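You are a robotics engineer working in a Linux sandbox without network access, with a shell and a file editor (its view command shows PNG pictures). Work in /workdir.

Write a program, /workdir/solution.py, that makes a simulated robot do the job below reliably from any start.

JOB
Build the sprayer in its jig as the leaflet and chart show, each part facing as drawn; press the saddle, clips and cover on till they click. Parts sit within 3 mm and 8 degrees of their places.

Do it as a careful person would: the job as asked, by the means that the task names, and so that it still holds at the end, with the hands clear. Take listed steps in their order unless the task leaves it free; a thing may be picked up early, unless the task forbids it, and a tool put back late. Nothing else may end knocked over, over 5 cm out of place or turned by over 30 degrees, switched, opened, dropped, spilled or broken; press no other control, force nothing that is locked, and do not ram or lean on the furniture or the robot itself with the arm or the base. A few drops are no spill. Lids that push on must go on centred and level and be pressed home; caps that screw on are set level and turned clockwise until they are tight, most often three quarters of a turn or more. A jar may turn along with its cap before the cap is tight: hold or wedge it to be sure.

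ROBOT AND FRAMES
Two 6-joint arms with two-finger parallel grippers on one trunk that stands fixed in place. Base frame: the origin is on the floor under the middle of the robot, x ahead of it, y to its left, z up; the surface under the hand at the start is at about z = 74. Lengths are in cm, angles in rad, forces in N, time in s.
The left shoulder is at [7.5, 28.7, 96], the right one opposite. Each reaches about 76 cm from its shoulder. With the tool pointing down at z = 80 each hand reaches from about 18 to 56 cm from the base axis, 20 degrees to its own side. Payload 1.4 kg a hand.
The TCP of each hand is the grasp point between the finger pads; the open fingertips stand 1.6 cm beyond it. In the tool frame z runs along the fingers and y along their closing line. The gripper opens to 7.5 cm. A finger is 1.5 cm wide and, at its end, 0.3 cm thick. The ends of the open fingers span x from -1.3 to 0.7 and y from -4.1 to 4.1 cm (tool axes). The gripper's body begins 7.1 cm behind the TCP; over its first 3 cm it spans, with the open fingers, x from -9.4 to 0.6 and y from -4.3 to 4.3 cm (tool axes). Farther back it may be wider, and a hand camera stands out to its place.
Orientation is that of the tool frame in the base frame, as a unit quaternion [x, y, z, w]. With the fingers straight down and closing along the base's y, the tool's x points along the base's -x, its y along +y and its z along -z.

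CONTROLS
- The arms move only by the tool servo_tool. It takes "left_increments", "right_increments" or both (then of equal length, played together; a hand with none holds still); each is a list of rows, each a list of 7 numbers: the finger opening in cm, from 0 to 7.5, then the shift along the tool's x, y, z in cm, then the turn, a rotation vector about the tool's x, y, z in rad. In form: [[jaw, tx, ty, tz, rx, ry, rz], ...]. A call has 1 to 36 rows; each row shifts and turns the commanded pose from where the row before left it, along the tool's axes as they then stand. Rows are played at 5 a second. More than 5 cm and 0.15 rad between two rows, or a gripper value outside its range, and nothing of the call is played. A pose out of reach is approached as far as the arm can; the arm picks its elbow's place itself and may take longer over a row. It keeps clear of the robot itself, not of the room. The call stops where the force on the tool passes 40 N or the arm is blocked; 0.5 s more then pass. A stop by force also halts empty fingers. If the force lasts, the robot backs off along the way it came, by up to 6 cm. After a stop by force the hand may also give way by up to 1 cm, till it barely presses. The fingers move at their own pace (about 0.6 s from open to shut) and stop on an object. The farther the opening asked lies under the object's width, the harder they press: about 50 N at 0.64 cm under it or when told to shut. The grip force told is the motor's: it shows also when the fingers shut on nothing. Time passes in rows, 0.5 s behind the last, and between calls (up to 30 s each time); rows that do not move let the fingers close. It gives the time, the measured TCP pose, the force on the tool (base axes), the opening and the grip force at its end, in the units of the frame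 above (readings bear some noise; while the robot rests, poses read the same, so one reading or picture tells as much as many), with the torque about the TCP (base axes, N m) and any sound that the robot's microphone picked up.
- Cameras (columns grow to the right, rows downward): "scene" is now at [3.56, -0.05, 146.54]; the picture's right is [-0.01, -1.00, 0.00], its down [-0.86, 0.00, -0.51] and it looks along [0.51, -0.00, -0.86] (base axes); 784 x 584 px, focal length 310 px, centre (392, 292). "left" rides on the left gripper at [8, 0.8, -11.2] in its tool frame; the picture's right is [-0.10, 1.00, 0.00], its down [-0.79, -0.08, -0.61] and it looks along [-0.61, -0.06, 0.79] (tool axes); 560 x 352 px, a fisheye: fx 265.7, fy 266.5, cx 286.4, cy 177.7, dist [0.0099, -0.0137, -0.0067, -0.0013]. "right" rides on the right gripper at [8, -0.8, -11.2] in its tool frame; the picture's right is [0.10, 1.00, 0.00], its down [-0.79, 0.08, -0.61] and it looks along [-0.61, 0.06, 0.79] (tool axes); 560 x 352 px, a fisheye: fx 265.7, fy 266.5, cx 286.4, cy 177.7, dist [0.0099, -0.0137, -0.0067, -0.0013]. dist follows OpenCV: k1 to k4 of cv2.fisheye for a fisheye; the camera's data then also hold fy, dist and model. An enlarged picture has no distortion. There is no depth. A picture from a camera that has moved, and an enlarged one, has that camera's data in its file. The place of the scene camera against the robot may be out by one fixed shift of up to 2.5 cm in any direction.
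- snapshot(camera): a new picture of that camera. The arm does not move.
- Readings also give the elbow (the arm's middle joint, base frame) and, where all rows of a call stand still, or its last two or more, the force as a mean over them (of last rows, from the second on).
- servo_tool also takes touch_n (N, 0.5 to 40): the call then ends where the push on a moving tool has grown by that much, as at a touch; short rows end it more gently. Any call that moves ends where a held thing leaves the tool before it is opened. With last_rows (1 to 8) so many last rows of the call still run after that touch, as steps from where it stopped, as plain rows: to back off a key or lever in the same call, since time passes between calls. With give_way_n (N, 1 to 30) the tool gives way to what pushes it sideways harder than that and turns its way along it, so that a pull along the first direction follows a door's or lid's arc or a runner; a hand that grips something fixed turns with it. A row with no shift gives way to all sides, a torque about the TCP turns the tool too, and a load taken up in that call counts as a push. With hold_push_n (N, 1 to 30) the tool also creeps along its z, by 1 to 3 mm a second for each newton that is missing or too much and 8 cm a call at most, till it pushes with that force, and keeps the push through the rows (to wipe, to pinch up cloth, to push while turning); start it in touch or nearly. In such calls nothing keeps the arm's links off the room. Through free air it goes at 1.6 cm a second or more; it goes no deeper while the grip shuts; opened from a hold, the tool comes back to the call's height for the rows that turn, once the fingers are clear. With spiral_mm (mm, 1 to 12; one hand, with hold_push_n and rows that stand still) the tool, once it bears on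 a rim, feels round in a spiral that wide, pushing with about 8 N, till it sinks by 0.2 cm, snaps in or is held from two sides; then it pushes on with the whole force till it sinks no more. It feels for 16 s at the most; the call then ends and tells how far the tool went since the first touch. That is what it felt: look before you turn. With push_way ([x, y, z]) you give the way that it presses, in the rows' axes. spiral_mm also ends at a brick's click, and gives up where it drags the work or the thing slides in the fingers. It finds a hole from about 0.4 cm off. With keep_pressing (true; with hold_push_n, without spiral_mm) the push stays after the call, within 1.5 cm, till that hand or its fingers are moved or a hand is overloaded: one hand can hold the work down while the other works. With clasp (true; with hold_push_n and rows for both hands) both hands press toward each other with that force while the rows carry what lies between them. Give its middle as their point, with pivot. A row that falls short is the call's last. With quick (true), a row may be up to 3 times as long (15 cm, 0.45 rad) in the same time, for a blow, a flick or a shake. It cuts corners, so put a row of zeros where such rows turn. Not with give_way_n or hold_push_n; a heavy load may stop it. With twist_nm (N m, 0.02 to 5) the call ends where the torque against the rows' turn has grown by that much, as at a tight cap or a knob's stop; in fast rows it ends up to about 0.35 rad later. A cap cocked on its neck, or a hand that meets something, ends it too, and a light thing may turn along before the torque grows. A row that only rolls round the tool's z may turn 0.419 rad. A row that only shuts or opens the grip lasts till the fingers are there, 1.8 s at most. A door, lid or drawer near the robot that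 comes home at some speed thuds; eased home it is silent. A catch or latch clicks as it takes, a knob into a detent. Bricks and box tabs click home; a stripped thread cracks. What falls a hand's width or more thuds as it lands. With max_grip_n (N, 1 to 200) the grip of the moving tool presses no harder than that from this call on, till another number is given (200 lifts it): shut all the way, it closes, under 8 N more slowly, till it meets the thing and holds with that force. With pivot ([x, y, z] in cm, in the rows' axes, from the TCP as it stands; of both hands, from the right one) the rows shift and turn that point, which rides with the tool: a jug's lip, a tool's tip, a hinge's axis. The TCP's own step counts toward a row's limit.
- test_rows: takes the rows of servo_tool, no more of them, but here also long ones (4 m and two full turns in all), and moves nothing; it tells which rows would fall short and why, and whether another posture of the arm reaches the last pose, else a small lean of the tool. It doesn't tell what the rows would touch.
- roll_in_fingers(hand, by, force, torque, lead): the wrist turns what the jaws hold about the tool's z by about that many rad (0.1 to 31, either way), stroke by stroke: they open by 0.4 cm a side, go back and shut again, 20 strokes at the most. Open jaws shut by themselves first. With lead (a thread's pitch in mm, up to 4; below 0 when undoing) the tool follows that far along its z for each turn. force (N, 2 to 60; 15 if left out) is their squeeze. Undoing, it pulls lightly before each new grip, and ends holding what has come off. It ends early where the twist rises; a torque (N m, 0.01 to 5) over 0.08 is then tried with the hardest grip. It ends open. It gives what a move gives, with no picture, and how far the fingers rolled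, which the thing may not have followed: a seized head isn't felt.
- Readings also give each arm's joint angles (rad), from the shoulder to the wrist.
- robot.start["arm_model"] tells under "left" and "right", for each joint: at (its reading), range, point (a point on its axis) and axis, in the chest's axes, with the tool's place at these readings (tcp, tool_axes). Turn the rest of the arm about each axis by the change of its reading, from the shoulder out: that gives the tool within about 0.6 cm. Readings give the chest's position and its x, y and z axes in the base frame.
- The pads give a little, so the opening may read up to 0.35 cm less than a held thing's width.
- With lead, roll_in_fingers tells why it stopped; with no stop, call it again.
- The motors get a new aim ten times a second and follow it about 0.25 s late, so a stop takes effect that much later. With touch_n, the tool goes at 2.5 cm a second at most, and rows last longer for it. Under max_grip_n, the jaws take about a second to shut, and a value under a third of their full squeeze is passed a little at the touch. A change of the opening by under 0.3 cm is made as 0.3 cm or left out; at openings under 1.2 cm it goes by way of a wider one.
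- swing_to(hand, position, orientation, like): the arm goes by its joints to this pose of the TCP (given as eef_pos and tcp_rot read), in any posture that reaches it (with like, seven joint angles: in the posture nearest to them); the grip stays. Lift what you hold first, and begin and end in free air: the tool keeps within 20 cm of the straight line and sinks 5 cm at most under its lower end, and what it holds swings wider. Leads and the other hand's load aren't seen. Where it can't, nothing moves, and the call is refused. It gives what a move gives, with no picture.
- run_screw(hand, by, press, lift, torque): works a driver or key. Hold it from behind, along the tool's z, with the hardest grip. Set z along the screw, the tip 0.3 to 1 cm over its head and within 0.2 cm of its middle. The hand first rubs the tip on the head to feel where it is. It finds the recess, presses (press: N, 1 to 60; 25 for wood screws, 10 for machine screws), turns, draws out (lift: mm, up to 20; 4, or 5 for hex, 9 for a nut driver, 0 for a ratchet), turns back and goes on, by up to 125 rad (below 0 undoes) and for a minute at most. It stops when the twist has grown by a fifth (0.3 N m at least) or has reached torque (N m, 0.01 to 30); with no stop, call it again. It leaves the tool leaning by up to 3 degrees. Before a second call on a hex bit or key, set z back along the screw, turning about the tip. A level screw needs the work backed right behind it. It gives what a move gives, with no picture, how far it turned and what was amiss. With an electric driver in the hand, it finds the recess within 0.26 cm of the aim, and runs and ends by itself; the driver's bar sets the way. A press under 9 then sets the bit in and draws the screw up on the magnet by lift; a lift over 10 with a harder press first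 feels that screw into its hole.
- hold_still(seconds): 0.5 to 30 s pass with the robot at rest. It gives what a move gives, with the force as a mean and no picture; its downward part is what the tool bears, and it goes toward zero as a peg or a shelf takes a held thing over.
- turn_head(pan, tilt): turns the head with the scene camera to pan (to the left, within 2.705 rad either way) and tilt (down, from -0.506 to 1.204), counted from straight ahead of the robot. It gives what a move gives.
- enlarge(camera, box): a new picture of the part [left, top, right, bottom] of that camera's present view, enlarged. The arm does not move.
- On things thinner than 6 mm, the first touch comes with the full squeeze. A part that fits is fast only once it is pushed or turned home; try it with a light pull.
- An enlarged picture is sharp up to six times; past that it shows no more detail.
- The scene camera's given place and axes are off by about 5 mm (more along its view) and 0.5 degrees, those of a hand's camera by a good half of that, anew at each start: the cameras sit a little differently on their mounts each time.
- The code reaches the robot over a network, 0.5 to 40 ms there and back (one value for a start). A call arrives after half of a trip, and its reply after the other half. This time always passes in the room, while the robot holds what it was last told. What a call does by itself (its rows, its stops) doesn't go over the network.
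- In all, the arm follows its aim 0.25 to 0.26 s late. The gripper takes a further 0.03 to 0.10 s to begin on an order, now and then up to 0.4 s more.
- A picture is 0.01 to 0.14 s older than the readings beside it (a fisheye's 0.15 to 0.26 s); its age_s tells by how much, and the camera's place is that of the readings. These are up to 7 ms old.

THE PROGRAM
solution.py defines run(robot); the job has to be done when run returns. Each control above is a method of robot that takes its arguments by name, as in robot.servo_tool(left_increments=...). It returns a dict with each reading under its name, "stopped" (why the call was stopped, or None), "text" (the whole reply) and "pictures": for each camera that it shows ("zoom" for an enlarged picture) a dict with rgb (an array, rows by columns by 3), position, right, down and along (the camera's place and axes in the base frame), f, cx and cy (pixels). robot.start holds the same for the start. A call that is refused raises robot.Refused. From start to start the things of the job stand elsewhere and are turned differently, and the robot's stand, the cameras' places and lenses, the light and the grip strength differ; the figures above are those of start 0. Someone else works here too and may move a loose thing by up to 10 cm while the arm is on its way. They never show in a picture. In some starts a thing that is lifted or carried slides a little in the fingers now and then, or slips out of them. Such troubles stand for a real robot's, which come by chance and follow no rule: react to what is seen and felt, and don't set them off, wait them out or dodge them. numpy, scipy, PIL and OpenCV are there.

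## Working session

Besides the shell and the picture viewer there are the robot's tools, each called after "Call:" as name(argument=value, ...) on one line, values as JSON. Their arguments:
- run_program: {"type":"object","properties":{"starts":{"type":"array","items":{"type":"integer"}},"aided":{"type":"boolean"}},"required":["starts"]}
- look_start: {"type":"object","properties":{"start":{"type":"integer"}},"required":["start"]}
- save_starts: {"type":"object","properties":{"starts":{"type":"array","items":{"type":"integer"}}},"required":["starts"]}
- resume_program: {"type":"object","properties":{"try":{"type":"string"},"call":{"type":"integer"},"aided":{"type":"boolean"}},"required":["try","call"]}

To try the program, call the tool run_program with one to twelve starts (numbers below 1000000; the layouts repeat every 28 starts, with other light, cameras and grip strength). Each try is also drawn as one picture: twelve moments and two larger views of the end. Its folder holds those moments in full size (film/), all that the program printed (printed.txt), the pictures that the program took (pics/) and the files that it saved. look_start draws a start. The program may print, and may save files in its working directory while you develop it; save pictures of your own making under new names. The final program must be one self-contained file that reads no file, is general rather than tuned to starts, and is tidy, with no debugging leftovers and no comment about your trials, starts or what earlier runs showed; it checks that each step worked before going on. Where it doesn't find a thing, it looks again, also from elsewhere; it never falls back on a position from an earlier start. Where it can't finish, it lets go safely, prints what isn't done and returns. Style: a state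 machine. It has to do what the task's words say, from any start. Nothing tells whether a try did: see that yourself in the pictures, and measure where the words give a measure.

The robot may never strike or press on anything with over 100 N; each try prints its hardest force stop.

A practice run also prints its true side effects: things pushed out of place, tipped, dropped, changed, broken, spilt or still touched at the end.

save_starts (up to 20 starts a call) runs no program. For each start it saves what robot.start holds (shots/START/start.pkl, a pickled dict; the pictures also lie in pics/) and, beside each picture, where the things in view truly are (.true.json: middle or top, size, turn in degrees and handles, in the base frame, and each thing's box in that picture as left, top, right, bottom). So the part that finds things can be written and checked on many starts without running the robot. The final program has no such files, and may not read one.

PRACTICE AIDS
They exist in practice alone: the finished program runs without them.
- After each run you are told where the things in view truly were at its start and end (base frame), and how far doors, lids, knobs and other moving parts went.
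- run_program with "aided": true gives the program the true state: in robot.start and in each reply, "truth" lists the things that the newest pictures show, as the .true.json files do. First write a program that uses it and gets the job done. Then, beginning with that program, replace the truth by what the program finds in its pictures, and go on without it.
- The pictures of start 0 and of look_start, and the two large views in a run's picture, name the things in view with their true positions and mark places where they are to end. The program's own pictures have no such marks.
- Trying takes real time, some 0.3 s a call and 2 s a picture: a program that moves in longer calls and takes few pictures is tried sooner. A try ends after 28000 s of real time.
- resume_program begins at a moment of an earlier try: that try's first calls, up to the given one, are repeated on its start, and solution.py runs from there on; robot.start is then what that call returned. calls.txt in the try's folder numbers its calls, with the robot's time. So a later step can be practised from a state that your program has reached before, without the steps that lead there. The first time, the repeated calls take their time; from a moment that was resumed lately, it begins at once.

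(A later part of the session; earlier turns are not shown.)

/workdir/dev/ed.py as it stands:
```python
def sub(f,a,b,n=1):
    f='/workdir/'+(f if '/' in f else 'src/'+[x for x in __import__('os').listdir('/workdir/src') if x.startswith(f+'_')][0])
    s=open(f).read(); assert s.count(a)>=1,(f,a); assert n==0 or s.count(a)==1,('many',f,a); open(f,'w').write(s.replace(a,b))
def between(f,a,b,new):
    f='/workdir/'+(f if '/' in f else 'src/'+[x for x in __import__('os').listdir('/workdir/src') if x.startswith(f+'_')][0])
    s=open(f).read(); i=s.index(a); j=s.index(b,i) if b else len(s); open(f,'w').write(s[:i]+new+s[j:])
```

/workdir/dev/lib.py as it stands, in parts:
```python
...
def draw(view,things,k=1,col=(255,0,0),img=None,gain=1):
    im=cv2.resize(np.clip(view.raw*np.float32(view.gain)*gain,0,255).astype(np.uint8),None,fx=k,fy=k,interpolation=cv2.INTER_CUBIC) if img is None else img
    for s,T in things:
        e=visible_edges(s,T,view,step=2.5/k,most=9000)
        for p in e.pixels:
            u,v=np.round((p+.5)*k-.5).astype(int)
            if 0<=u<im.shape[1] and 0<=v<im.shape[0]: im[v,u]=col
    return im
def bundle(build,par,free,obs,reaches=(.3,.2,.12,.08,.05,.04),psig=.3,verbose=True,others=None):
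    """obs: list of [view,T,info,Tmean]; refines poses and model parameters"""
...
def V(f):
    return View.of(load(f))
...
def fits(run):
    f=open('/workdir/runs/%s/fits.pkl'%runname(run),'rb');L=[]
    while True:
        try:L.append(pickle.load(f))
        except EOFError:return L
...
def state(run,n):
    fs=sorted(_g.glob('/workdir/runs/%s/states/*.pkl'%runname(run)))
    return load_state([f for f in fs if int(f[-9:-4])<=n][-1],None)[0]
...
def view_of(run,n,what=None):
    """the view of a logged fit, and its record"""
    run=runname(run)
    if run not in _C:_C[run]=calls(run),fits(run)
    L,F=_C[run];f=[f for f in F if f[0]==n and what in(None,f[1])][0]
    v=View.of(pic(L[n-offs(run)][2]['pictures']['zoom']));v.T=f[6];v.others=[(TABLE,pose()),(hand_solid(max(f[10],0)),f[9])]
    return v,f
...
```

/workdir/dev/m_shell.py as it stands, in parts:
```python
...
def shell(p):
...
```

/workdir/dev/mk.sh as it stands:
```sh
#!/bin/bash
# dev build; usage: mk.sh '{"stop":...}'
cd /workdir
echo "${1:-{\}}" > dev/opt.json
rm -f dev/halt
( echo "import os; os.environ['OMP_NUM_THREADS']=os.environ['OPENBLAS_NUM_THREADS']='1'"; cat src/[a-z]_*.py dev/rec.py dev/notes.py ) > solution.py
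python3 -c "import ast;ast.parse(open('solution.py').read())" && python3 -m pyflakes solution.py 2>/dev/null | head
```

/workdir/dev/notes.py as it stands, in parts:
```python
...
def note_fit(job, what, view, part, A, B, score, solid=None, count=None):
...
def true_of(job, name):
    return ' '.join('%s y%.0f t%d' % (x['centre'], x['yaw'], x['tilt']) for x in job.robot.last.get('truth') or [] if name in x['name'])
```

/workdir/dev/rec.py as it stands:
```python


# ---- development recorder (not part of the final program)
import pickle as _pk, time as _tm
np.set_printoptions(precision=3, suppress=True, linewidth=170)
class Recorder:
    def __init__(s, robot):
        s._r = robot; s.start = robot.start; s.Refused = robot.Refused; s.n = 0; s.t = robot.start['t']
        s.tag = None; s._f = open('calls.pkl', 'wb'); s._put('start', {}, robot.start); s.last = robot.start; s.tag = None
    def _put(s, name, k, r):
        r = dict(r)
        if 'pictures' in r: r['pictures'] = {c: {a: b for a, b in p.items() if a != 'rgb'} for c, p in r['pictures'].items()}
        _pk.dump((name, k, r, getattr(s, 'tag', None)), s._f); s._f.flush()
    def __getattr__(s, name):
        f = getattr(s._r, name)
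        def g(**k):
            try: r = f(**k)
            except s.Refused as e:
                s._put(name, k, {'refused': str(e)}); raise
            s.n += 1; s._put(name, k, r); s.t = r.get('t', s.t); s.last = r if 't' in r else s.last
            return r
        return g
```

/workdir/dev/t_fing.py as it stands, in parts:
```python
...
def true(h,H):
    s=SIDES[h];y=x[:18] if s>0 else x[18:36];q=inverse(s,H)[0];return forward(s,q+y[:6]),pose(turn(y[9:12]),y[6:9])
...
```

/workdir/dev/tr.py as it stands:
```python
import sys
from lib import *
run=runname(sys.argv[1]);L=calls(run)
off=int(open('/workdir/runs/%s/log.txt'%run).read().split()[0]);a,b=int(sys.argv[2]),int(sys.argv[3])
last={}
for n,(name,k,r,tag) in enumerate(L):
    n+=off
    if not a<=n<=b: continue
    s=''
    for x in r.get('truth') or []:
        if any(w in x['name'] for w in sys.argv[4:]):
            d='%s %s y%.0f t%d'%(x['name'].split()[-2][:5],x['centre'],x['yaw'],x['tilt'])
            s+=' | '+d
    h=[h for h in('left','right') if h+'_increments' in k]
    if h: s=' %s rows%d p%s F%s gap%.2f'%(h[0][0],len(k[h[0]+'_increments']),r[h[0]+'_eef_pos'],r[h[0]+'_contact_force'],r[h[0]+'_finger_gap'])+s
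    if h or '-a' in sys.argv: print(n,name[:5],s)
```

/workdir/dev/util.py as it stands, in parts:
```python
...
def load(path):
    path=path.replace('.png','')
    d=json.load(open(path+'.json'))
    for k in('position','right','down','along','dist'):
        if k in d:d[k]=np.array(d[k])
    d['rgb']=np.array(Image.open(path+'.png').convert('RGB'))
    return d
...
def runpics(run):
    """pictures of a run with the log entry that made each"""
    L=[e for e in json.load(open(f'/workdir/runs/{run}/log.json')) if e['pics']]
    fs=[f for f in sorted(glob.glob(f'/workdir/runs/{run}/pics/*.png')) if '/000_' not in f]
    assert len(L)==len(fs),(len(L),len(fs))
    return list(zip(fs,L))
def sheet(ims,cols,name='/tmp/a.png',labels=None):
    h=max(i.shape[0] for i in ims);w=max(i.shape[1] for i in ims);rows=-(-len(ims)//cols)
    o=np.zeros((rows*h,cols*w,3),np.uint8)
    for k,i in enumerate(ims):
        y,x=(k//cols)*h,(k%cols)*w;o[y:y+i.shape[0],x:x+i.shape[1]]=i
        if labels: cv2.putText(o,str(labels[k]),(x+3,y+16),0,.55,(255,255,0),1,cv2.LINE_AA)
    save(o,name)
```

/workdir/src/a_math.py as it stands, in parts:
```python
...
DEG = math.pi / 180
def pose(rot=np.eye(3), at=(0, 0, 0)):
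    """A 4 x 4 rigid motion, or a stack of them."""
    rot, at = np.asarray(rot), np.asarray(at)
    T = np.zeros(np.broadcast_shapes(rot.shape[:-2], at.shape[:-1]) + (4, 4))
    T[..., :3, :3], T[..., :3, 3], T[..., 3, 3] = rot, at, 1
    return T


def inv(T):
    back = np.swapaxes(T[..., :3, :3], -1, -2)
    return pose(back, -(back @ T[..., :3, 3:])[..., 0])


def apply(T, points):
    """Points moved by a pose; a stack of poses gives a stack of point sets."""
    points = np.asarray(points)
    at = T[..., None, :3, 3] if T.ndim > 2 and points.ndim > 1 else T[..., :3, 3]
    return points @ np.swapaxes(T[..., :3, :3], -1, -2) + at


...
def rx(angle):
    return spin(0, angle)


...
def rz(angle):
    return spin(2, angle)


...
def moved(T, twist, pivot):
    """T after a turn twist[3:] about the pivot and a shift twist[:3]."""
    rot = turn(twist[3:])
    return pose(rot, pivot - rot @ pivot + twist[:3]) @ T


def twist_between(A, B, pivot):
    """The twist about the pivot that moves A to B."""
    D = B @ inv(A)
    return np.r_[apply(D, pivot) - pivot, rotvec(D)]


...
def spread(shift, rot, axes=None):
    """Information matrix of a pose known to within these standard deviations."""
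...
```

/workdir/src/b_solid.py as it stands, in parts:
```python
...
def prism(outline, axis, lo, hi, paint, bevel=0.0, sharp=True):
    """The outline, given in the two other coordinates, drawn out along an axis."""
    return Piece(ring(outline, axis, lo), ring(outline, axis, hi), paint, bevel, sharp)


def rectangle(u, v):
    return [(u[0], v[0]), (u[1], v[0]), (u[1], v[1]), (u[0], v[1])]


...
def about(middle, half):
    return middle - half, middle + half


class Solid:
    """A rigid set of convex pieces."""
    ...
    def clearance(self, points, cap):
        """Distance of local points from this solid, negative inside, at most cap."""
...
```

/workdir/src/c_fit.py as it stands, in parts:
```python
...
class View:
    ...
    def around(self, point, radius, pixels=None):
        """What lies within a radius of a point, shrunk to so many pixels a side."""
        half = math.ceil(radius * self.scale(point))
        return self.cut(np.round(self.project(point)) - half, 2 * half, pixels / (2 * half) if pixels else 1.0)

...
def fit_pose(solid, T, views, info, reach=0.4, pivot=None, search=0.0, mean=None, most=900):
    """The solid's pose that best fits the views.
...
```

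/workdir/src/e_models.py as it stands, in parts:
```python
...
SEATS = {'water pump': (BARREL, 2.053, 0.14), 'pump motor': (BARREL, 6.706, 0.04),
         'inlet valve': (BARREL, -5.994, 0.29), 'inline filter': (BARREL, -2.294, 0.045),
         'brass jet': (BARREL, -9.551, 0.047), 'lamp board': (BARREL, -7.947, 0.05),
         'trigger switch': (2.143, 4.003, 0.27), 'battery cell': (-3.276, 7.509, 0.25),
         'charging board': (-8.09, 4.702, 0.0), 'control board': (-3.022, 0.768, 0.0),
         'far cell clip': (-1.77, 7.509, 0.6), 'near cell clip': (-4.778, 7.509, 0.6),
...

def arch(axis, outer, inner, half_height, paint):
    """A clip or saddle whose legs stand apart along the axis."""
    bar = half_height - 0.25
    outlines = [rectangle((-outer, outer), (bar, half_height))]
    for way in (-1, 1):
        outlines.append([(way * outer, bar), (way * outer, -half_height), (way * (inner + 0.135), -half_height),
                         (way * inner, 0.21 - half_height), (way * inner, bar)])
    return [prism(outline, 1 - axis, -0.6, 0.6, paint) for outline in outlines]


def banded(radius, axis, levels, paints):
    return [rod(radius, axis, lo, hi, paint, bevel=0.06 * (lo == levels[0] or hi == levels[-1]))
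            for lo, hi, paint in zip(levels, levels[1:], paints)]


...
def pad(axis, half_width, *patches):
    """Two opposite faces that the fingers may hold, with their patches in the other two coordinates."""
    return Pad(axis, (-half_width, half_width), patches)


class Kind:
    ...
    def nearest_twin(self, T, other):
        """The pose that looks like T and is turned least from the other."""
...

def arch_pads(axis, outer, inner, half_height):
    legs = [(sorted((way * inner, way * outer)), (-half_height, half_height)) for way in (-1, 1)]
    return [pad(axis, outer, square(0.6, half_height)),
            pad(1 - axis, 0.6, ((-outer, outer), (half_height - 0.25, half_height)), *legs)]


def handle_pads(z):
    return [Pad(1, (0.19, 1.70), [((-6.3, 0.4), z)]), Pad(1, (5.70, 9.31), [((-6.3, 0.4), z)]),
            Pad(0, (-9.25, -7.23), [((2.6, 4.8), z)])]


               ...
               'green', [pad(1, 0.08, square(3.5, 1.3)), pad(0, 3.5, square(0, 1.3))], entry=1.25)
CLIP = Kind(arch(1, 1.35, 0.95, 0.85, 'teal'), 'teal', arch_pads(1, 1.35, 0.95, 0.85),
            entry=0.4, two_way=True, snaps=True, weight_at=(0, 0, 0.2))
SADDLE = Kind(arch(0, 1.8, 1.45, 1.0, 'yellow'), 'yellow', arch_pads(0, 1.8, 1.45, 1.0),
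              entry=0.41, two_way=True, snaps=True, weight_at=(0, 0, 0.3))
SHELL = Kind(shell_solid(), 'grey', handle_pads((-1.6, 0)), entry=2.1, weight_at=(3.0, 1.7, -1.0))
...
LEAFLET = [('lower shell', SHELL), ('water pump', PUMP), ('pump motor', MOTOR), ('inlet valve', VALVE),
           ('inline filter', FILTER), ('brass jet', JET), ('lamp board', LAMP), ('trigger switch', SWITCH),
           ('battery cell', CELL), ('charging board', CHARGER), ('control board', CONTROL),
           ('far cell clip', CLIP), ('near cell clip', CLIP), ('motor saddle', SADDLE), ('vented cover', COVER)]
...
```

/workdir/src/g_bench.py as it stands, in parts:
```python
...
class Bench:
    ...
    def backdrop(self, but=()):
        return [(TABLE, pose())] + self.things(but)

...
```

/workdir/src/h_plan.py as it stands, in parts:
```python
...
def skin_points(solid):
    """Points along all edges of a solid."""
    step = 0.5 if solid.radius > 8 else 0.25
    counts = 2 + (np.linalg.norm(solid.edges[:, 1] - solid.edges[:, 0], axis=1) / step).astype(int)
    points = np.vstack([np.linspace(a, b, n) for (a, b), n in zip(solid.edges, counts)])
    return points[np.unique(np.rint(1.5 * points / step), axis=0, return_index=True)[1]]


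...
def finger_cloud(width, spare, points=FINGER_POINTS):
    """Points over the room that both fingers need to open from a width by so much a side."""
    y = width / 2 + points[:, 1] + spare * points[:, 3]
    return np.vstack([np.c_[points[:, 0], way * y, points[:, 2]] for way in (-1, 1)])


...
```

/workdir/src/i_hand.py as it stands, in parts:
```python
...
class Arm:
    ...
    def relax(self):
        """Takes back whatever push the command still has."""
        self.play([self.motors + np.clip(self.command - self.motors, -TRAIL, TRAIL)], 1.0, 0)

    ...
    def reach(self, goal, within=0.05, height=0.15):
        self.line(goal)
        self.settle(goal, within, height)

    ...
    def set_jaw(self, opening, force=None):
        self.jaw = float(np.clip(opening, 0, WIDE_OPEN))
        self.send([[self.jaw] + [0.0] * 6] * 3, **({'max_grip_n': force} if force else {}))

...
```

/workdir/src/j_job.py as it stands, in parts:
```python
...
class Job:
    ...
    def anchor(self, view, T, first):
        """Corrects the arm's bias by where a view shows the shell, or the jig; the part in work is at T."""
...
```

View /tmp/a.png

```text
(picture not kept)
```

```bash
cd /workdir; cat src/b_solid.py; grep -h -A0 '"name"' /dev/null; python3 - <<'E'
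import json,glob
for f in sorted(glob.glob('/workdir/shots/0/pics/*scene.true.json'))[:1]:
    d=json.load(open(f))
    d=d if isinstance(d,list) else d.get('things',d)
    for x in d: print({k:v for k,v in x.items() if k in('name','size','tilt')})
E
```

```text
# ---------------------------------------------------------------- solids

PAINTS = ['any', 'grey', 'silver', 'white', 'cream', 'black', 'red', 'orange', 'brass', 'yellow',
          'green', 'teal', 'blue', 'navy', 'purple', 'table', 'hand']
PAINT = {name: i for i, name in enumerate(PAINTS)}


class Piece:
    """A convex solid between two rings of corners; its edges are rounded by bevel."""

    def __init__(self, ring0, ring1, paint, bevel=0.0, sharp=True):
        a, b = np.asarray(ring0, float), np.asarray(ring1, float)
        n = len(a)
        self.corners = np.vstack([a, b])
        self.paint, self.bevel, self.sharp = PAINT[paint], bevel, sharp
        self.middle = self.corners.mean(0)
        self.radius = np.linalg.norm(self.corners - self.middle, axis=1).max()
        i = np.arange(n)
        j = (i + 1) % n
        caps = [np.cross(r - r.mean(0), r[j] - r.mean(0)).sum(0) for r in (a, b)]
        normals = unit(np.vstack([np.cross(b[j] - a, b - a[j]), caps]))
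        on_face = np.vstack([(a + a[j] + b + b[j]) / 4, a.mean(0), b.mean(0)])
        normals *= np.sign(((on_face - self.middle) * normals).sum(1))[:, None]
        self.normals, self.offsets = normals, (on_face * normals).sum(1)
        self.ends = np.r_[np.c_[i, j], np.c_[i, j] + n, np.c_[i, i + n]]
        self.faces = np.r_[np.c_[i, np.full(n, n)], np.c_[i, np.full(n, n + 1)], np.c_[i, (i - 1) % n]]


def ring(outline, axis, level):
    outline = np.asarray(outline, float)
    return np.insert(outline, axis, level, axis=1)


def prism(outline, axis, lo, hi, paint, bevel=0.0, sharp=True):
    """The outline, given in the two other coordinates, drawn out along an axis."""
    return Piece(ring(outline, axis, lo), ring(outline, axis, hi), paint, bevel, sharp)


def rectangle(u, v):
    return [(u[0], v[0]), (u[1], v[0]), (u[1], v[1]), (u[0], v[1])]


def box(x, y, z, paint, bevel=0.0, sharp=True):
    return prism(rectangle(x, y), 2, z[0], z[1], paint, bevel, sharp)


def circle(radius, at=(0, 0), sides=24):
    a = (np.arange(sides) + 0.5) * 2 * np.pi / sides
    return np.c_[np.cos(a), np.sin(a)] * radius * (1 + 3.3 / sides ** 2) + at


def rod(radius, axis, lo, hi, paint, at=(0, 0), bevel=0.0, sides=24):
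    return prism(circle(radius, at, sides), axis, lo, hi, paint, bevel)


def about(middle, half):
    return middle - half, middle + half


class Solid:
    """A rigid set of convex pieces."""

    def __init__(self, pieces):
        self.pieces = pieces
        self.corners = np.vstack([p.corners for p in pieces])
        self.lo, self.hi = self.corners.min(0), self.corners.max(0)
        self.middle = (self.lo + self.hi) / 2
        self.radius = np.linalg.norm(self.corners - self.middle, axis=1).max()
        self.middles = np.array([p.middle for p in pieces])
        self.radii = np.array([p.radius for p in pieces])
        self.paints = np.array([p.paint for p in pieces])
        self.piece_lo = np.array([p.corners.min(0) for p in pieces])
        self.piece_hi = np.array([p.corners.max(0) for p in pieces])
        self.edges = np.vstack([p.corners[p.ends] for p in pieces])
        self.edge_normals = np.vstack([p.normals[p.faces] for p in pieces])
        self.edge_piece = np.concatenate([np.full(len(p.ends), i) for i, p in enumerate(pieces)])
        self.edge_bevel = np.array([p.bevel for p in pieces])[self.edge_piece]
        self.edge_sharp = np.array([p.sharp for p in pieces])[self.edge_piece]
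        self.edge_smooth = (self.edge_normals[:, 0] * self.edge_normals[:, 1]).sum(1) > 0.85

    def cast(self, T, origin, rays, hits):
        """Lowers hits (distance, paint, normal) where unit rays meet this solid sooner."""
        o = apply(inv(T), origin)
        local = rays @ T[:3, :3]
        to = self.middles - o
        reach = np.sqrt(np.maximum((to ** 2).sum(1) - self.radii ** 2, 0))
        reach[reach == 0] = -1e9
        near = to @ local.T > reach[:, None]
        for k in np.flatnonzero(near.any(1)):
            piece, rows = self.pieces[k], np.flatnonzero(near[k])
            slope = local[rows] @ piece.normals.T
            t = (piece.offsets - piece.normals @ o) / np.where(np.abs(slope) < 1e-12, 1e-12, slope)
            entering = np.where(slope < 0, t, -1e9)
            enter, leave = entering.max(1), np.where(slope >= 0, t, 1e9).min(1)
            met = (enter < leave) & (enter > 0) & (enter < hits[0][rows])
            rows = rows[met]
            hits[0][rows], hits[1][rows] = enter[met], piece.paint
            hits[2][rows] = piece.normals[entering[met].argmax(1)] @ T[:3, :3].T

    def clearance(self, points, cap):
        """Distance of local points from this solid, negative inside, at most cap."""
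        out = np.full(len(points), float(cap))
        rows = np.flatnonzero(((points > self.lo - cap) & (points < self.hi + cap)).all(1))
        if not len(rows):
            return out
        points = points[rows]
        near = ((self.piece_hi > points.min(0) - cap) & (self.piece_lo < points.max(0) + cap)).all(1)
        best = out[rows]
        for k in np.flatnonzero(near):
            piece = self.pieces[k]
            best = np.minimum(best, (points @ piece.normals.T - piece.offsets).max(1))
        out[rows] = best
        return out


def cast(things, origin, rays):
    """Distance, paint and normal of what each ray meets first among (solid, pose) pairs."""
    hits = np.full(len(rays), 1e6), np.zeros(len(rays), int), np.zeros((len(rays), 3))
    for solid, T in things:
        solid.cast(T, origin, rays, hits)
    return hits


{'name': 'lower shell', 'size': [22.2, 18.5, 4.1], 'tilt': 2}
{'name': 'pump motor', 'size': [4.8, 2.6, 2.6], 'tilt': 0}
{'name': 'water pump', 'size': [4.0, 2.6, 2.6], 'tilt': 22}
{'name': 'inline filter', 'size': [3.2, 1.8, 1.8], 'tilt': 0}
{'name': 'inlet valve', 'size': [2.2, 3.3, 2.1], 'tilt': 90}
{'name': 'lamp board', 'size': [0.2, 3.4, 3.2], 'tilt': 0}
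{'name': 'brass jet', 'size': [1.9, 1.6, 1.6], 'tilt': 0}
{'name': 'battery cell', 'size': [1.8, 6.5, 1.8], 'tilt': 0}
{'name': 'control board', 'size': [0.5, 7.0, 2.6], 'tilt': 0}
{'name': 'charging board', 'size': [4.0, 0.5, 2.6], 'tilt': 0}
{'name': 'trigger switch', 'size': [2.8, 0.6, 2.3], 'tilt': 0}
{'name': 'motor saddle', 'size': [1.2, 3.6, 2.0], 'tilt': 90}
{'name': 'cell clip', 'size': [2.7, 1.2, 1.7], 'tilt': 90}
{'name': 'cell clip', 'size': [2.7, 1.2, 1.7], 'tilt': 90}
{'name': 'vented cover', 'size': [22.2, 18.5, 2.7], 'tilt': 0}
{'name': 'kitting board', 'size': [25.0, 11.0, 2.0], 'tilt': 0}
```

```bash
cd /workdir/dev; cat > m_arch.py <<'E'
from lib import *
def G(p): return type('g',(),p)
def mk(axis,paint):
    def f(p):
        g=G(p);L=[prism(rectangle(about(0,g.ot),(g.h-g.t,g.h)),1-axis,-g.w,g.w,paint,bevel=.05)]
        for s in(-1,1):L.append(prism([(s*g.ol,g.h-g.t),(s*g.o,-g.h),(s*(g.i+g.cw),-g.h),(s*g.i,g.ch-g.h),(s*g.i,g.h-g.t)],1-axis,-g.w,g.w,paint))
        return Solid(L)
    return f
if __name__=='__main__':
  b=mk(1,'teal');par=dict(o=1.35,ot=1.2,ol=1.2,h=.85,t=.25,w=.6,i=.95,cw=.135,ch=.21);obs=[]
  for n,w in((536,'sight'),(538,'sight'),(547,'held'),(549,'held'),(617,'sight'),(619,'sight'),(642,'sight'),(644,'sight'),(649,'held'),(661,'sight'),(667,'sight'),(669,'sight'),(677,'held')):
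    v,f=view_of('022',n,w);T=fit_pose(b(par),f[4],[v],spread(.3,.1),.3).T;obs.append([v,T,spread(.5,.1),T])
  par=bundle(b,par,[k for k in par if k!='o'],obs,reaches=(.15,.1,.08,.05,.04))
  ims=[]
  for v,T,_,_ in obs[::2][:6]:
    c=v.around(T[:3,3],2.2);ims.append(draw(c,[(b(par),T)],320/c.size[0],(255,0,255),gain=1.3))
  b=mk(0,'yellow');par=dict(o=1.8,ot=1.7,ol=1.7,h=1.,t=.25,w=.6,i=1.45,cw=.135,ch=.21);obs=[]
  P=runpics('007_start17');t=[x for x in P[0][1]['truth'] if x['name']=='motor saddle'][0];R0=rz((t['yaw']+90)*DEG)
  for fn,e in P:
    if e['tag']!='motor saddle':continue
    v=V(fn);fs=[fit_pose(b(par),pose(R0@rx(a),t['centre']),[v],spread(.6,.06),reach=.35,search=2) for a in(np.pi/2,-np.pi/2)];T=max(fs,key=lambda f:f.score).T;obs.append([v,T,spread(2,.1),T])
  par=bundle(b,par,[k for k in par if k!='o'],obs,reaches=(.15,.1,.08,.05,.04))
  for v,T,_,_ in obs[:6]:
    c=v.around(T[:3,3],2.7);ims.append(draw(c,[(b(par),T)],320/c.size[0],(255,0,255),gain=1.3))
  sheet(ims,4)
E
python3 m_arch.py
```

```text
scores [0.73 0.68 0.74 0.55 0.66 0.67 0.66 0.66 0.72 0.26 0.28 0.22 0.3 ]
ot=1.185, ol=1.189, h=0.827, t=0.248, w=0.592, i=0.930, cw=0.121, ch=0.200
scores [0.94 0.8  0.83]
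ot=1.636, ol=1.647, h=1.004, t=0.252, w=0.582, i=1.389, cw=0.117, ch=0.208
```

View /tmp/a.png

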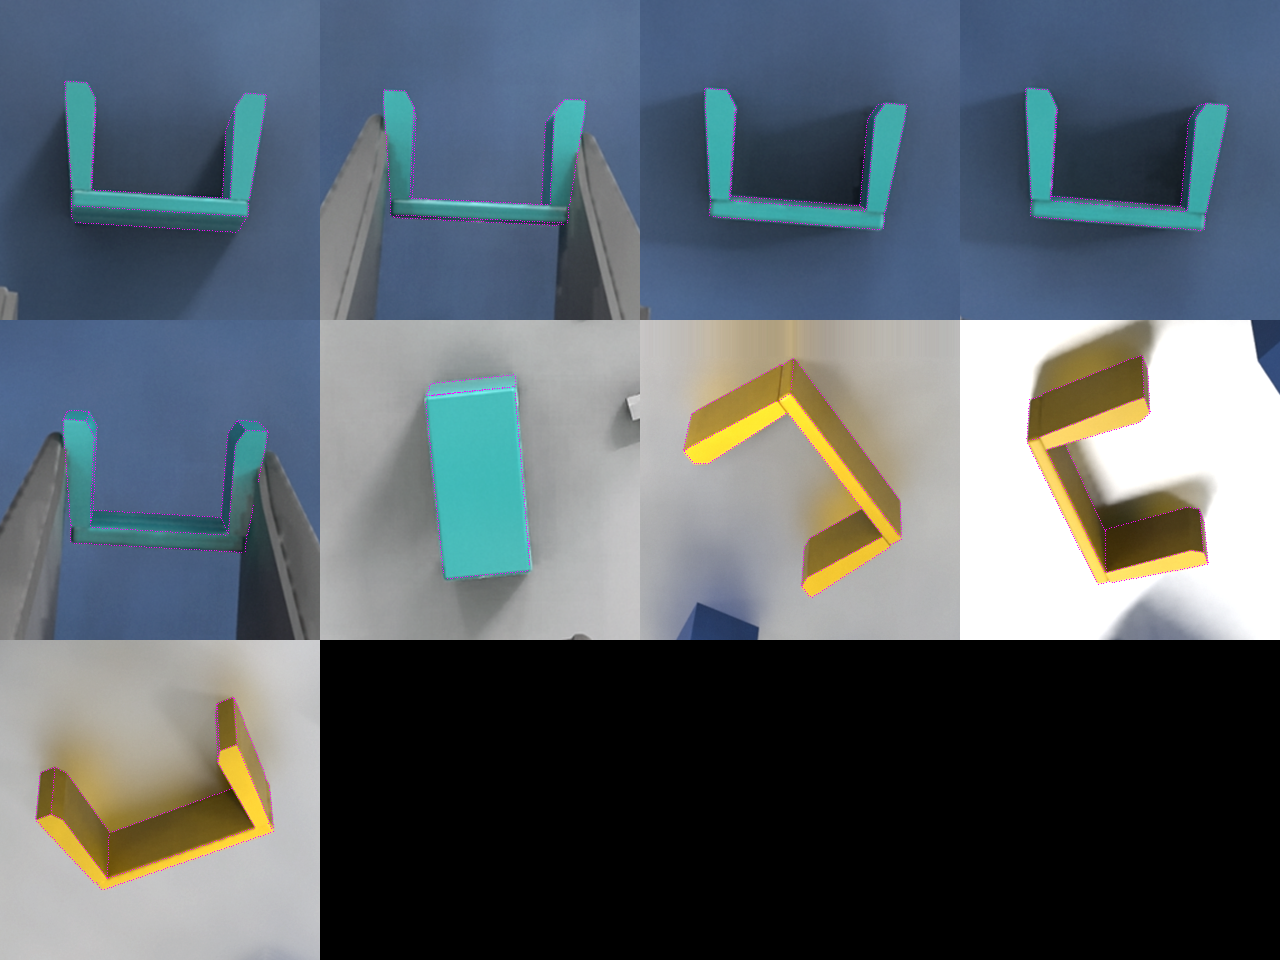

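```bash
cd /workdir/dev; python3 - <<'E'
from ed import *
between('e','def arch(axis','def banded','''def arch(axis, outer, inner, half_height, paint):
    """A clip or saddle whose legs stand apart along the axis and thicken toward the feet."""
    bar, top = half_height - 0.25, inner + 0.25
    legs = [[(way * top, bar), (way * outer, -half_height), (way * (inner + 0.12), -half_height),
             (way * inner, 0.2 - half_height), (way * inner, bar)] for way in (-1, 1)]
    return ([prism(rectangle((-top, top), (bar, half_height)), 1 - axis, -0.595, 0.595, paint, 0.05)]
            + [prism(leg, 1 - axis, -0.595, 0.595, paint) for leg in legs])


''')
between('e','def arch_pads','def handle_pads','''def arch_pads(axis, outer, inner, half_height):
    top = inner + 0.25
    legs = [(sorted((way * inner, way * (top + outer) / 2)), (-half_height, half_height)) for way in (-1, 1)]
    return [pad(axis, outer, ((-0.6, 0.6), (-half_height, half_height - 0.2))),
            pad(1 - axis, 0.6, ((-top, top), (half_height - 0.25, half_height)), *legs)]


''')
sub('e',"arch(1, 1.35, 0.95, 0.85, 'teal'), 'teal', arch_pads(1, 1.35, 0.95, 0.85)","arch(1, 1.35, 0.935, 0.83, 'teal'), 'teal', arch_pads(1, 1.35, 0.935, 0.83)")
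sub('e',"arch(0, 1.8, 1.45, 1.0, 'yellow'), 'yellow', arch_pads(0, 1.8, 1.45, 1.0)","arch(0, 1.8, 1.39, 1.0, 'yellow'), 'yellow', arch_pads(0, 1.8, 1.39, 1.0)")
E
cat > t.py <<'E'
from lib import *
K=dict(LEAFLET)
for run in ('015','021','022'):
  last=None
  for f in fits(run):
    n,what,name,A,B,score,VT,_,_,H,gap,side=f[:12]
    if what!='held' or score<.45: continue
    G=inv(H)@B;k=K[name];ax=np.abs(G[1,:3]).argmax()
    if k.round_axis is not None and ax!=k.round_axis: s='round: axis.y %.1f'%(G[1,k.round_axis]/DEG);c=G[1,3]
    else:
        a=G[:3,ax]*np.sign(G[1,ax]);s='rz %.1f rx %.1f'%(-a[0]/DEG,a[2]/DEG)
        pd=[p for p in k.pads if p.axis==ax];c=min(((G@np.r_[np.eye(3)[ax]*sum(p.span)/2,1])[:3]@a/a[1] for p in pd),key=abs)
    if (name,side,round(gap,1))!=last or 0: print(run,n,'LR'[side<0],name,'gap',gap,s,'y %.2f'%c,'%.2f'%score)
    last=(name,side,round(gap,1))
for n in (585,603,605,787):
    v,f=view_of('022',n,'placed' if n!=605 else 'sight');job=state('022',n);p=job.bench.parts[11];v.others=job.bench.backdrop([p])+v.others[-1:]
    seat=job.bench.seat(p);g=fit_pose(CLIP.solid,seat,[v],spread(.25,.08),.3,search=.4);print(n,twist_between(seat,CLIP.nearest_twin(g.T,seat),seat[:3,3]),g.score)
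E
python3 t.py
```

```text
015 213 R brass jet gap 1.48 round: axis.y 0.5 y 0.04 0.54
021 248 L lamp board gap 0.07 rz -0.1 rx 0.1 y -0.00 0.74
021 276 R lamp board gap 0.06 rz -0.4 rx -0.3 y 0.02 0.66
021 301 R trigger switch gap 2.71 rz -0.0 rx 0.2 y 0.02 0.72
021 360 L battery cell gap 6.42 rz 0.0 rx 0.1 y 0.01 0.77
021 387 R charging board gap 0.38 rz 0.4 rx -1.0 y 0.16 0.52
022 394 R charging board gap 0.06 rz -0.5 rx -0.4 y 0.00 0.76
022 483 L charging board gap 0.06 rz -0.3 rx -0.3 y -0.01 0.60
022 514 R control board gap 0.34 rz -1.7 rx 0.5 y -0.09 0.49
022 547 R far cell clip gap 2.55 rz -2.5 rx -0.0 y 0.05 0.72
022 649 R far cell clip gap 2.56 rz -2.0 rx -0.1 y 0.06 0.81
022 677 L far cell clip gap 1.12 rz 0.2 rx 0.1 y -0.00 0.79
585 [-0.057  0.018  0.107 -0.014  0.028 -0.014] 0.6810549190544243
603 [-0.063  0.03   0.122 -0.039  0.027 -0.025] 0.7110196600518645
605 [ 0.13   0.112  0.152  0.01  -0.027 -0.012] 0.5983277580596109
787 [-0.005 -0.023  0.046 -0.014  0.01  -0.013] 0.6757137001726385
```

```bash
cd /workdir/dev; grep -h -B0 "^    gap" ../runs/01[3-9]*/log.txt | cut -c1-24 | sort | uniq -c | head -20; sed -n '/plan brass jet/,/choose brass/p' ../runs/015_start0/log.txt | cut -c1-150; python3 tr.py 015 220 232 jet | cut -c1-150
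```

```text
      1     gap 0.00 0.16 F [1.1
      1     gap 0.06 0.16 F [0.4
      1     gap 0.07 0.16 F [-2.
      1     gap 1.45 1.51 F [-2.
      1     gap 1.48 1.60 F [-1.
      1     gap 2.10 2.20 F [0.6
      1     gap 2.59 2.70 F [-0.
      1     gap 3.09 3.20 F [-1.
      1     gap 3.46 3.50 F [2.2
      8 --
200 t=327 real=253 plan brass jet
    R w1.6 c4.3 [35.04 4.90 76.12] t5 az-3 r5 sl5.6 -> [55.74 -14.00 79.36] t15 az-2 r15 sl4.9 SEAT
200 t=327 real=254 approach brass jet
    202 sight 0.24 [-0.07 0.08 -0.21] [4.10 -0.30 -3.10] 
    reach [-0.003 -0.002 -0.078]
    204 sight 0.26 [0.07 0.03 0.20] [0.20 -0.00 0.20] 
    reach [0.02 0.10 -0.00]
210 t=341 real=268 grasp brass jet
    gap 1.48 1.60 F [-1.90 -1.50 0.70]
    213 held 0.54 [0.11 0.04 0.22] [0.00 -0.10 -0.40] n96
213 t=345 real=272 carry brass jet
214 t=348 real=276 align brass jet
    215 held 0.61 [-0.003 0.001 -0.008] [-0.00 -0.50 0.10] n91
    215 base 0.71 [0.20 0.11 0.03] [0.10 -0.10 0.70] n279
    align [0.29 0.08 -1.08] [-0.42 0.01 0.64]
      left [-0.00 -0.00 0.14] [0.11 -0.00 0.02]
    220 held 0.64 [0.024 0.006 -0.016] [-0.00 0.60 0.60] n93
    220 base 0.71 [-0.004 0.041 0.021] [-0.000 0.000 0.000] n274
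    align [0.00 0.06 0.14] [0.47 -0.01 0.83]
      left [0.03 0.00 0.26] [0.20 -0.01 0.00]
225 t=359 real=290 insert brass jet
    down [0.07 0.04 -0.30] [-0.80 -0.50 1.50]
    push [0.06 0.03 -0.23] [-2.00 -0.70 4.40]
    push [0.09 0.01 -0.16] [-0.90 0.30 7.60]
    229 held 0.65 [0.018 -0.002 -0.033] [0.00 -0.10 0.00] n95
    229 base 0.72 [-0.02 -0.03 -0.18] [-0.00 0.10 0.00] n282
    inserted [0.07 -0.01 -0.37] [-0.06 0.00 0.13]
229 t=364 real=298 release brass jet
    released 1.88 [0.09 -0.03 0.34 -0.00 -0.00 -0.01]
233 t=372 real=304 check brass jet
    234 base 0.66 [-0.08 -0.16 0.22] [0.00 -0.10 -0.40] n530
    234 placed 0.48 [0.08 -0.12 0.06] [1.60 -0.00 1.00] n90
    CHECK brass jet 0.16 1.87
234 t=372 real=306 choose brass jet
221 servo  r rows2 p[56.55, -12.12, 80.24] F[-2.6, -1.2, 0.5] gap1.48 | brass [56.7, -12.7, 78.7] y-90 t13
222 servo  r rows2 p[56.79, -12.03, 80.18] F[0.8, 0.7, 0.5] gap1.48 | brass [57.0, -12.6, 78.6] y-90 t13
223 servo  r rows2 p[56.74, -12.21, 80.16] F[0.8, 0.8, -1.7] gap1.48 | brass [56.9, -12.6, 78.6] y-90 t13
224 servo  r rows2 p[56.7, -12.2, 80.21] F[1.9, 1.5, -1.1] gap1.48 | brass [56.8, -12.6, 78.6] y-90 t13
225 servo  r rows2 p[56.7, -12.21, 80.21] F[1.9, 0.7, -0.7] gap1.48 | brass [56.8, -12.6, 78.6] y-90 t13
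226 servo  r rows7 p[56.67, -12.25, 80.06] F[-0.8, -0.5, 1.5] gap1.48 | brass [56.8, -12.7, 78.6] y-90 t13
227 servo  r rows6 p[56.67, -12.21, 79.99] F[-2.0, -0.7, 4.4] gap1.48 | brass [56.8, -12.7, 78.6] y-90 t13
228 servo  r rows6 p[56.62, -12.11, 79.91] F[-0.9, 0.3, 7.6] gap1.48 | brass [56.8, -12.7, 78.5] y-90 t13
230 servo  r rows5 p[56.65, -12.08, 80.15] F[4.0, 1.1, 0.7] gap1.48 | brass [56.8, -12.7, 78.6] y-90 t13
231 servo  r rows3 p[56.7, -12.14, 80.27] F[-1.8, -1.3, -0.4] gap1.88 | brass [57.0, -12.7, 78.0] y-87 t15
232 servo  r rows7 p[56.0, -12.11, 81.64] F[1.4, 0.6, -0.3] gap1.88 | brass [56.9, -12.7, 77.9] y-88 t14
```

```bash
cd /workdir/dev; cat > t.py <<'E'
from lib import *
def touch(run,n):
    F=[f for f in fits(run) if f[0]==n];fb=[f for f in F if f[1]=='base'][0];fh=[f for f in F if f[1]=='held'][0]
    job=state(run,n);b=job.bench;S=fb[4];H=fb[9];gap=fb[10]
    pts=apply(inv(S)@H,finger_cloud(gap,0));print('tool in shell',(inv(S)@H)[:3].round(2).tolist(),'\npart',(inv(S)@fh[4])[:3,3]-SEATS[fh[2]],'grip',(inv(H)@fh[4])[:3,3])
    for p in b.parts:
        if p.built:
            T=inv(b.shell.T)@p.T;d=p.solid.clearance(apply(inv(T),pts),2);k=d.argmin()
            if d[k]<1: print(' finger-',p.name,d[k].round(2),pts[k])
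    q=apply(inv(S)@fh[4],skin_points(dict(LEAFLET)[fh[2]].solid));d=SHELL.solid.clearance(q,2);print(' part-shell',d.min().round(2),q[d.argmin()])
touch('015',229);touch('022',705)
v,f=view_of('015',229,'held');v2,f2=view_of('015',234,'placed')
sheet([draw(v,[],1,gain=1.4),draw(v2,[],1,gain=1.4)],2)
E
python3 t.py
```

```text
tool in shell [[-0.0, -0.97, 0.25, 5.6], [-1.0, -0.0, -0.01, -9.84], [0.01, -0.25, -0.97, 1.86]] 
part [-0.067  0.003  0.366] grip [-0.313  0.042  1.485]
 finger- lower shell 0.1 [ 5.027 -9.255  0.052]
 finger- inlet valve 0.59 [ 4.51  -7.484  1.913]
 part-shell 0.14 [ 6.027 -8.748 -0.386]
tool in shell [[0.01, -1.0, 0.0, -1.69], [-0.99, -0.01, -0.17, 7.65], [0.17, -0.0, -0.99, 4.34]] 
part [-0.006 -0.371  1.679] grip [0.164 0.098 2.12 ]
 part-shell 1.0 [-1.171  8.347  1.26 ]
```

View /tmp/a.png

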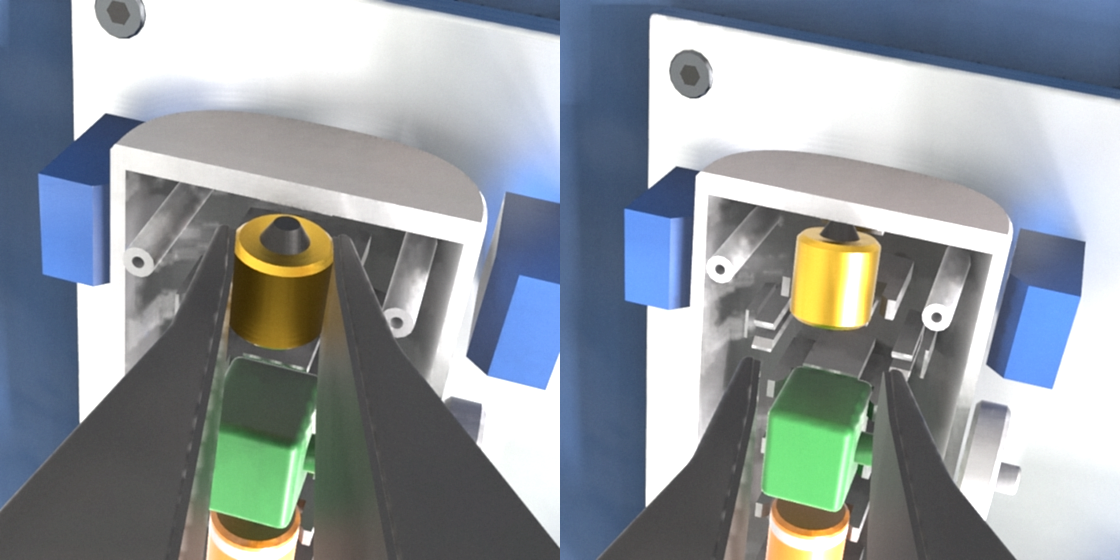

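```bash
cd /workdir/dev; cat > x1.py <<'E'
arm=job.arm;part=job.part;bench=job.bench;seat=bench.seat(part)
def rep(s): print(s,'gap',arm.gap,'F',arm.force,'dT',(arm.T-T0)[:3,3],true_of(job,'jet'))
def look(s):
    v=arm.look(seat[:3,3],4.5,bench.backdrop([part]));job.anchor(v,seat,False)
    f=max((fit_pose(part.solid,seat@pose(rz(a)@rx(b)),[v],spread(.25,.2),.3,search=.3) for a in(-.25,0,.25) for b in (0,.25)),key=lambda f:f.score)
    note_fit(job,'placed',v,part,seat,f.T,f.score);T=part.kind.nearest_twin(f.T,seat);d=twist_between(seat,T,seat[:3,3]);print('   ',s,'fit %.2f'%f.score,d[:3].round(2),(d[3:]/DEG).round())
T0=arm.T;arm.relax();rep('relaxed');T0=arm.T
arm.set_jaw(2.1);rep('open');look('open')
for yaw,force in((0,4),(.3,4),(0,4),(-.3,4),(0,4),(.3,10),(0,10)):
    arm.set_jaw(2.5)
    arm.reach(moved(T0,np.r_[0,0,0.05,0,0,yaw],seat[:3,3]),.05,.1);rep('at %.1f'%yaw)
    arm.set_jaw(0,force);rep('pinch');arm.set_jaw(2.1);rep('open');look('')
raise SystemExit
E
./mk.sh '{"resume":["015_start0",229],"x":"x1.py"}'
```

```text
(no output)
```

Call:
resume_program(try="015_start0", call=229, aided=true)

```text
start 0: the program ran to its end; ended at 466 s after 73 calls; force stops 0; side effects: fit shell is still touched; fit jet is still touched; picture: runs/023_start0/film.png
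truly, at the start (base frame, cm): lower shell middle [58.9, 27.9, 75.8], turned -93.0 degrees; pump motor middle [39.7, 12.3, 75.3], turned 53.0 degrees; water pump middle [33.3, 13.5, 75.7], turned -171.0 degrees; inline filter middle [36.4, 18.2, 75.7], turned -15.0 degrees; inlet valve middle [34.3, 42.0, 75.6], turned -11.0 degrees; lamp board middle [35.7, 30.0, 76.4], turned -90.0 degrees; brass jet middle [35.4, 5.6, 74.8], turned -95.0 degrees; battery cell middle [34.0, 0.0, 74.9], turned -122.0 degrees; control board middle [38.4, -33.2, 76.1], turned -84.0 degrees; charging board middle [41.6, -39.1, 76.1], turned -84.0 degrees; trigger switch middle [57.8, -20.0, 75.1], turned -51.0 degrees; motor saddle middle [42.4, 43.7, 74.6], turned -127.0 degrees; cell clip middle [35.8, -19.1, 74.6], turned 64.0 degrees; cell clip middle [33.2, -10.8, 74.6], turned 110.0 degrees; vented cover middle [56.7, -34.3, 75.3], turned -92.0 degrees; kitting board middle [38.3, 27.5, 75.0], turned -90.0 degrees
truly, at the end (base frame, cm): lower shell middle [50.8, -2.9, 77.3], turned -90.0 degrees; pump motor middle [56.8, 3.4, 78.0], turned -90.0 degrees; water pump middle [56.8, -1.2, 78.1], turned -90.0 degrees; inline filter middle [56.8, -5.2, 78.0], turned -90.0 degrees; inlet valve middle [56.0, -9.0, 78.2], turned -90.0 degrees; lamp board middle [35.7, 30.0, 76.4], turned -90.0 degrees; brass jet middle [56.7, -12.7, 77.9], turned -89.0 degrees; battery cell middle [34.0, 0.0, 74.9], turned -122.0 degrees; control board middle [38.4, -33.2, 76.1], turned -84.0 degrees; charging board middle [41.6, -39.1, 76.1], turned -84.0 degrees; trigger switch middle [57.8, -20.0, 75.1], turned -51.0 degrees; motor saddle middle [42.4, 43.7, 74.6], turned -127.0 degrees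; cell clip middle [35.8, -19.1, 74.6], turned 64.0 degrees; cell clip middle [33.2, -10.8, 74.6], turned 110.0 degrees; vented cover middle [56.7, -34.3, 75.3], turned -92.0 degrees; placement chart middle [79.4, -24.6, 87.3], turned -89.0 degrees
relaxed gap 1.48 F [-1.3 -0.6  0.3] dT [ 0.066  0.024 -0.26 ] [56.9, -12.7, 78.3] y-90 t13
open gap 2.01 F [-1.3 -0.3  1.5] dT [ 0.072 -0.021  0.089] [56.8, -12.9, 78.2] y-89 t15
    open fit 0.60 [-0.07  0.05  0.02] [ 5. -0.  2.]
at 0.0 gap 2.06 F [-1.4 -1.  -0.4] dT [ 0.174 -0.091 -0.01 ] [56.8, -12.9, 78.2] y-89 t15
pinch gap 1.54 F [1.9 0.7 0.8] dT [ 0.14  -0.086 -0.029] [57.0, -12.9, 78.2] y-89 t15
open gap 2.02 F [ 0.7 -0.1  0.2] dT [ 0.189 -0.053  0.012] [56.8, -12.8, 78.1] y-89 t16
     fit 0.59 [ 0.19  0.04 -0.01] [ 8. -0.  2.]
at 0.3 gap 2.16 F [ 2.4  0.2 -1. ] dT [0.655 0.123 0.276] [57.1, -12.6, 78.1] y-74 t21
pinch gap 1.53 F [-2.7 -0.4 -0.6] dT [ 0.298 -0.053 -0.03 ] [57.0, -12.7, 78.0] y-72 t21
open gap 2.08 F [ 1.7  0.7 -0.6] dT [ 0.352 -0.029  0.089] [56.8, -12.8, 78.0] y-71 t20
     fit 0.55 [ 0.13  0.03 -0.08] [13. -0. 19.]
at 0.0 gap 2.31 F [ 1.6 -0.2 -0.3] dT [ 0.246 -0.311  0.168] [56.7, -12.9, 78.0] y-74 t20
pinch gap 1.54 F [ 1.6 -0.3 -0.7] dT [ 0.033 -0.33   0.072] [56.7, -12.9, 78.0] y-86 t15
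open gap 2.15 F [ 0.1 -1.5 -0.5] dT [ 0.193 -0.264  0.251] [56.7, -12.9, 78.1] y-87 t13
     fit 0.64 [ 0.04 -0.06  0.04] [13. -0.  4.]
at -0.3 gap 2.37 F [ 3.1 -0.3  0.5] dT [ 0.187 -0.48   0.218] [56.7, -12.9, 78.0] y-89 t8
pinch gap 1.62 F [1.6 0.  0. ] dT [ 0.099 -0.338  0.076] [56.9, -12.7, 78.0] y-92 t5
open gap 2.11 F [-0.6 -1.4 -0.2] dT [ 0.163 -0.308  0.257] [56.8, -12.7, 78.1] y-91 t5
     fit 0.55 [ 0.09 -0.03 -0.01] [ 8. -0. -1.]
at 0.0 gap 2.44 F [-1.  -1.4 -0.4] dT [ 0.274 -0.14   0.159] [56.9, -12.6, 78.0] y-90 t7
pinch gap 1.5 F [-3.  -2.1  0.2] dT [-0.007 -0.139 -0.059] [56.9, -12.6, 77.9] y-89 t5
open gap 2.1 F [-2.  -1.1 -1. ] dT [ 0.119 -0.157  0.12 ] [56.8, -12.8, 78.0] y-89 t6
     fit 0.63 [-0.03 -0.01 -0.09] [10. -0.  1.]
at 0.3 gap 2.35 F [ 2.3  0.1 -0.5] dT [ 0.374 -0.127  0.158] [57.0, -12.7, 77.9] y-87 t6
pinch gap 1.66 F [-0.5 -0.5  0.6] dT [ 0.123 -0.242  0.067] [56.9, -12.6, 77.9] y-81 t5
open gap 2.06 F [ 0.5  0.5 -1. ] dT [ 0.175 -0.158  0.118] [56.9, -12.7, 77.9] y-82 t5
     fit 0.63 [ 0.03  0.02 -0.11] [ 9. -0.  7.]
at 0.0 gap 2.46 F [-1.3 -2.6  0.8] dT [-0.008 -0.338  0.215] [56.6, -12.8, 77.9] y-84 t6
pinch gap 1.48 F [-2.  -1.5  0.4] dT [-0.089 -0.243  0.085] [56.8, -12.7, 77.9] y-88 t6
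open gap 2.07 F [-0.7 -1.5  1. ] dT [ 0.03  -0.216  0.166] [56.7, -12.7, 77.9] y-89 t7
     fit 0.61 [-0.04  0.   -0.11] [10. -0.  0.]
halted
calls 302 sim 466.1 real 210
```

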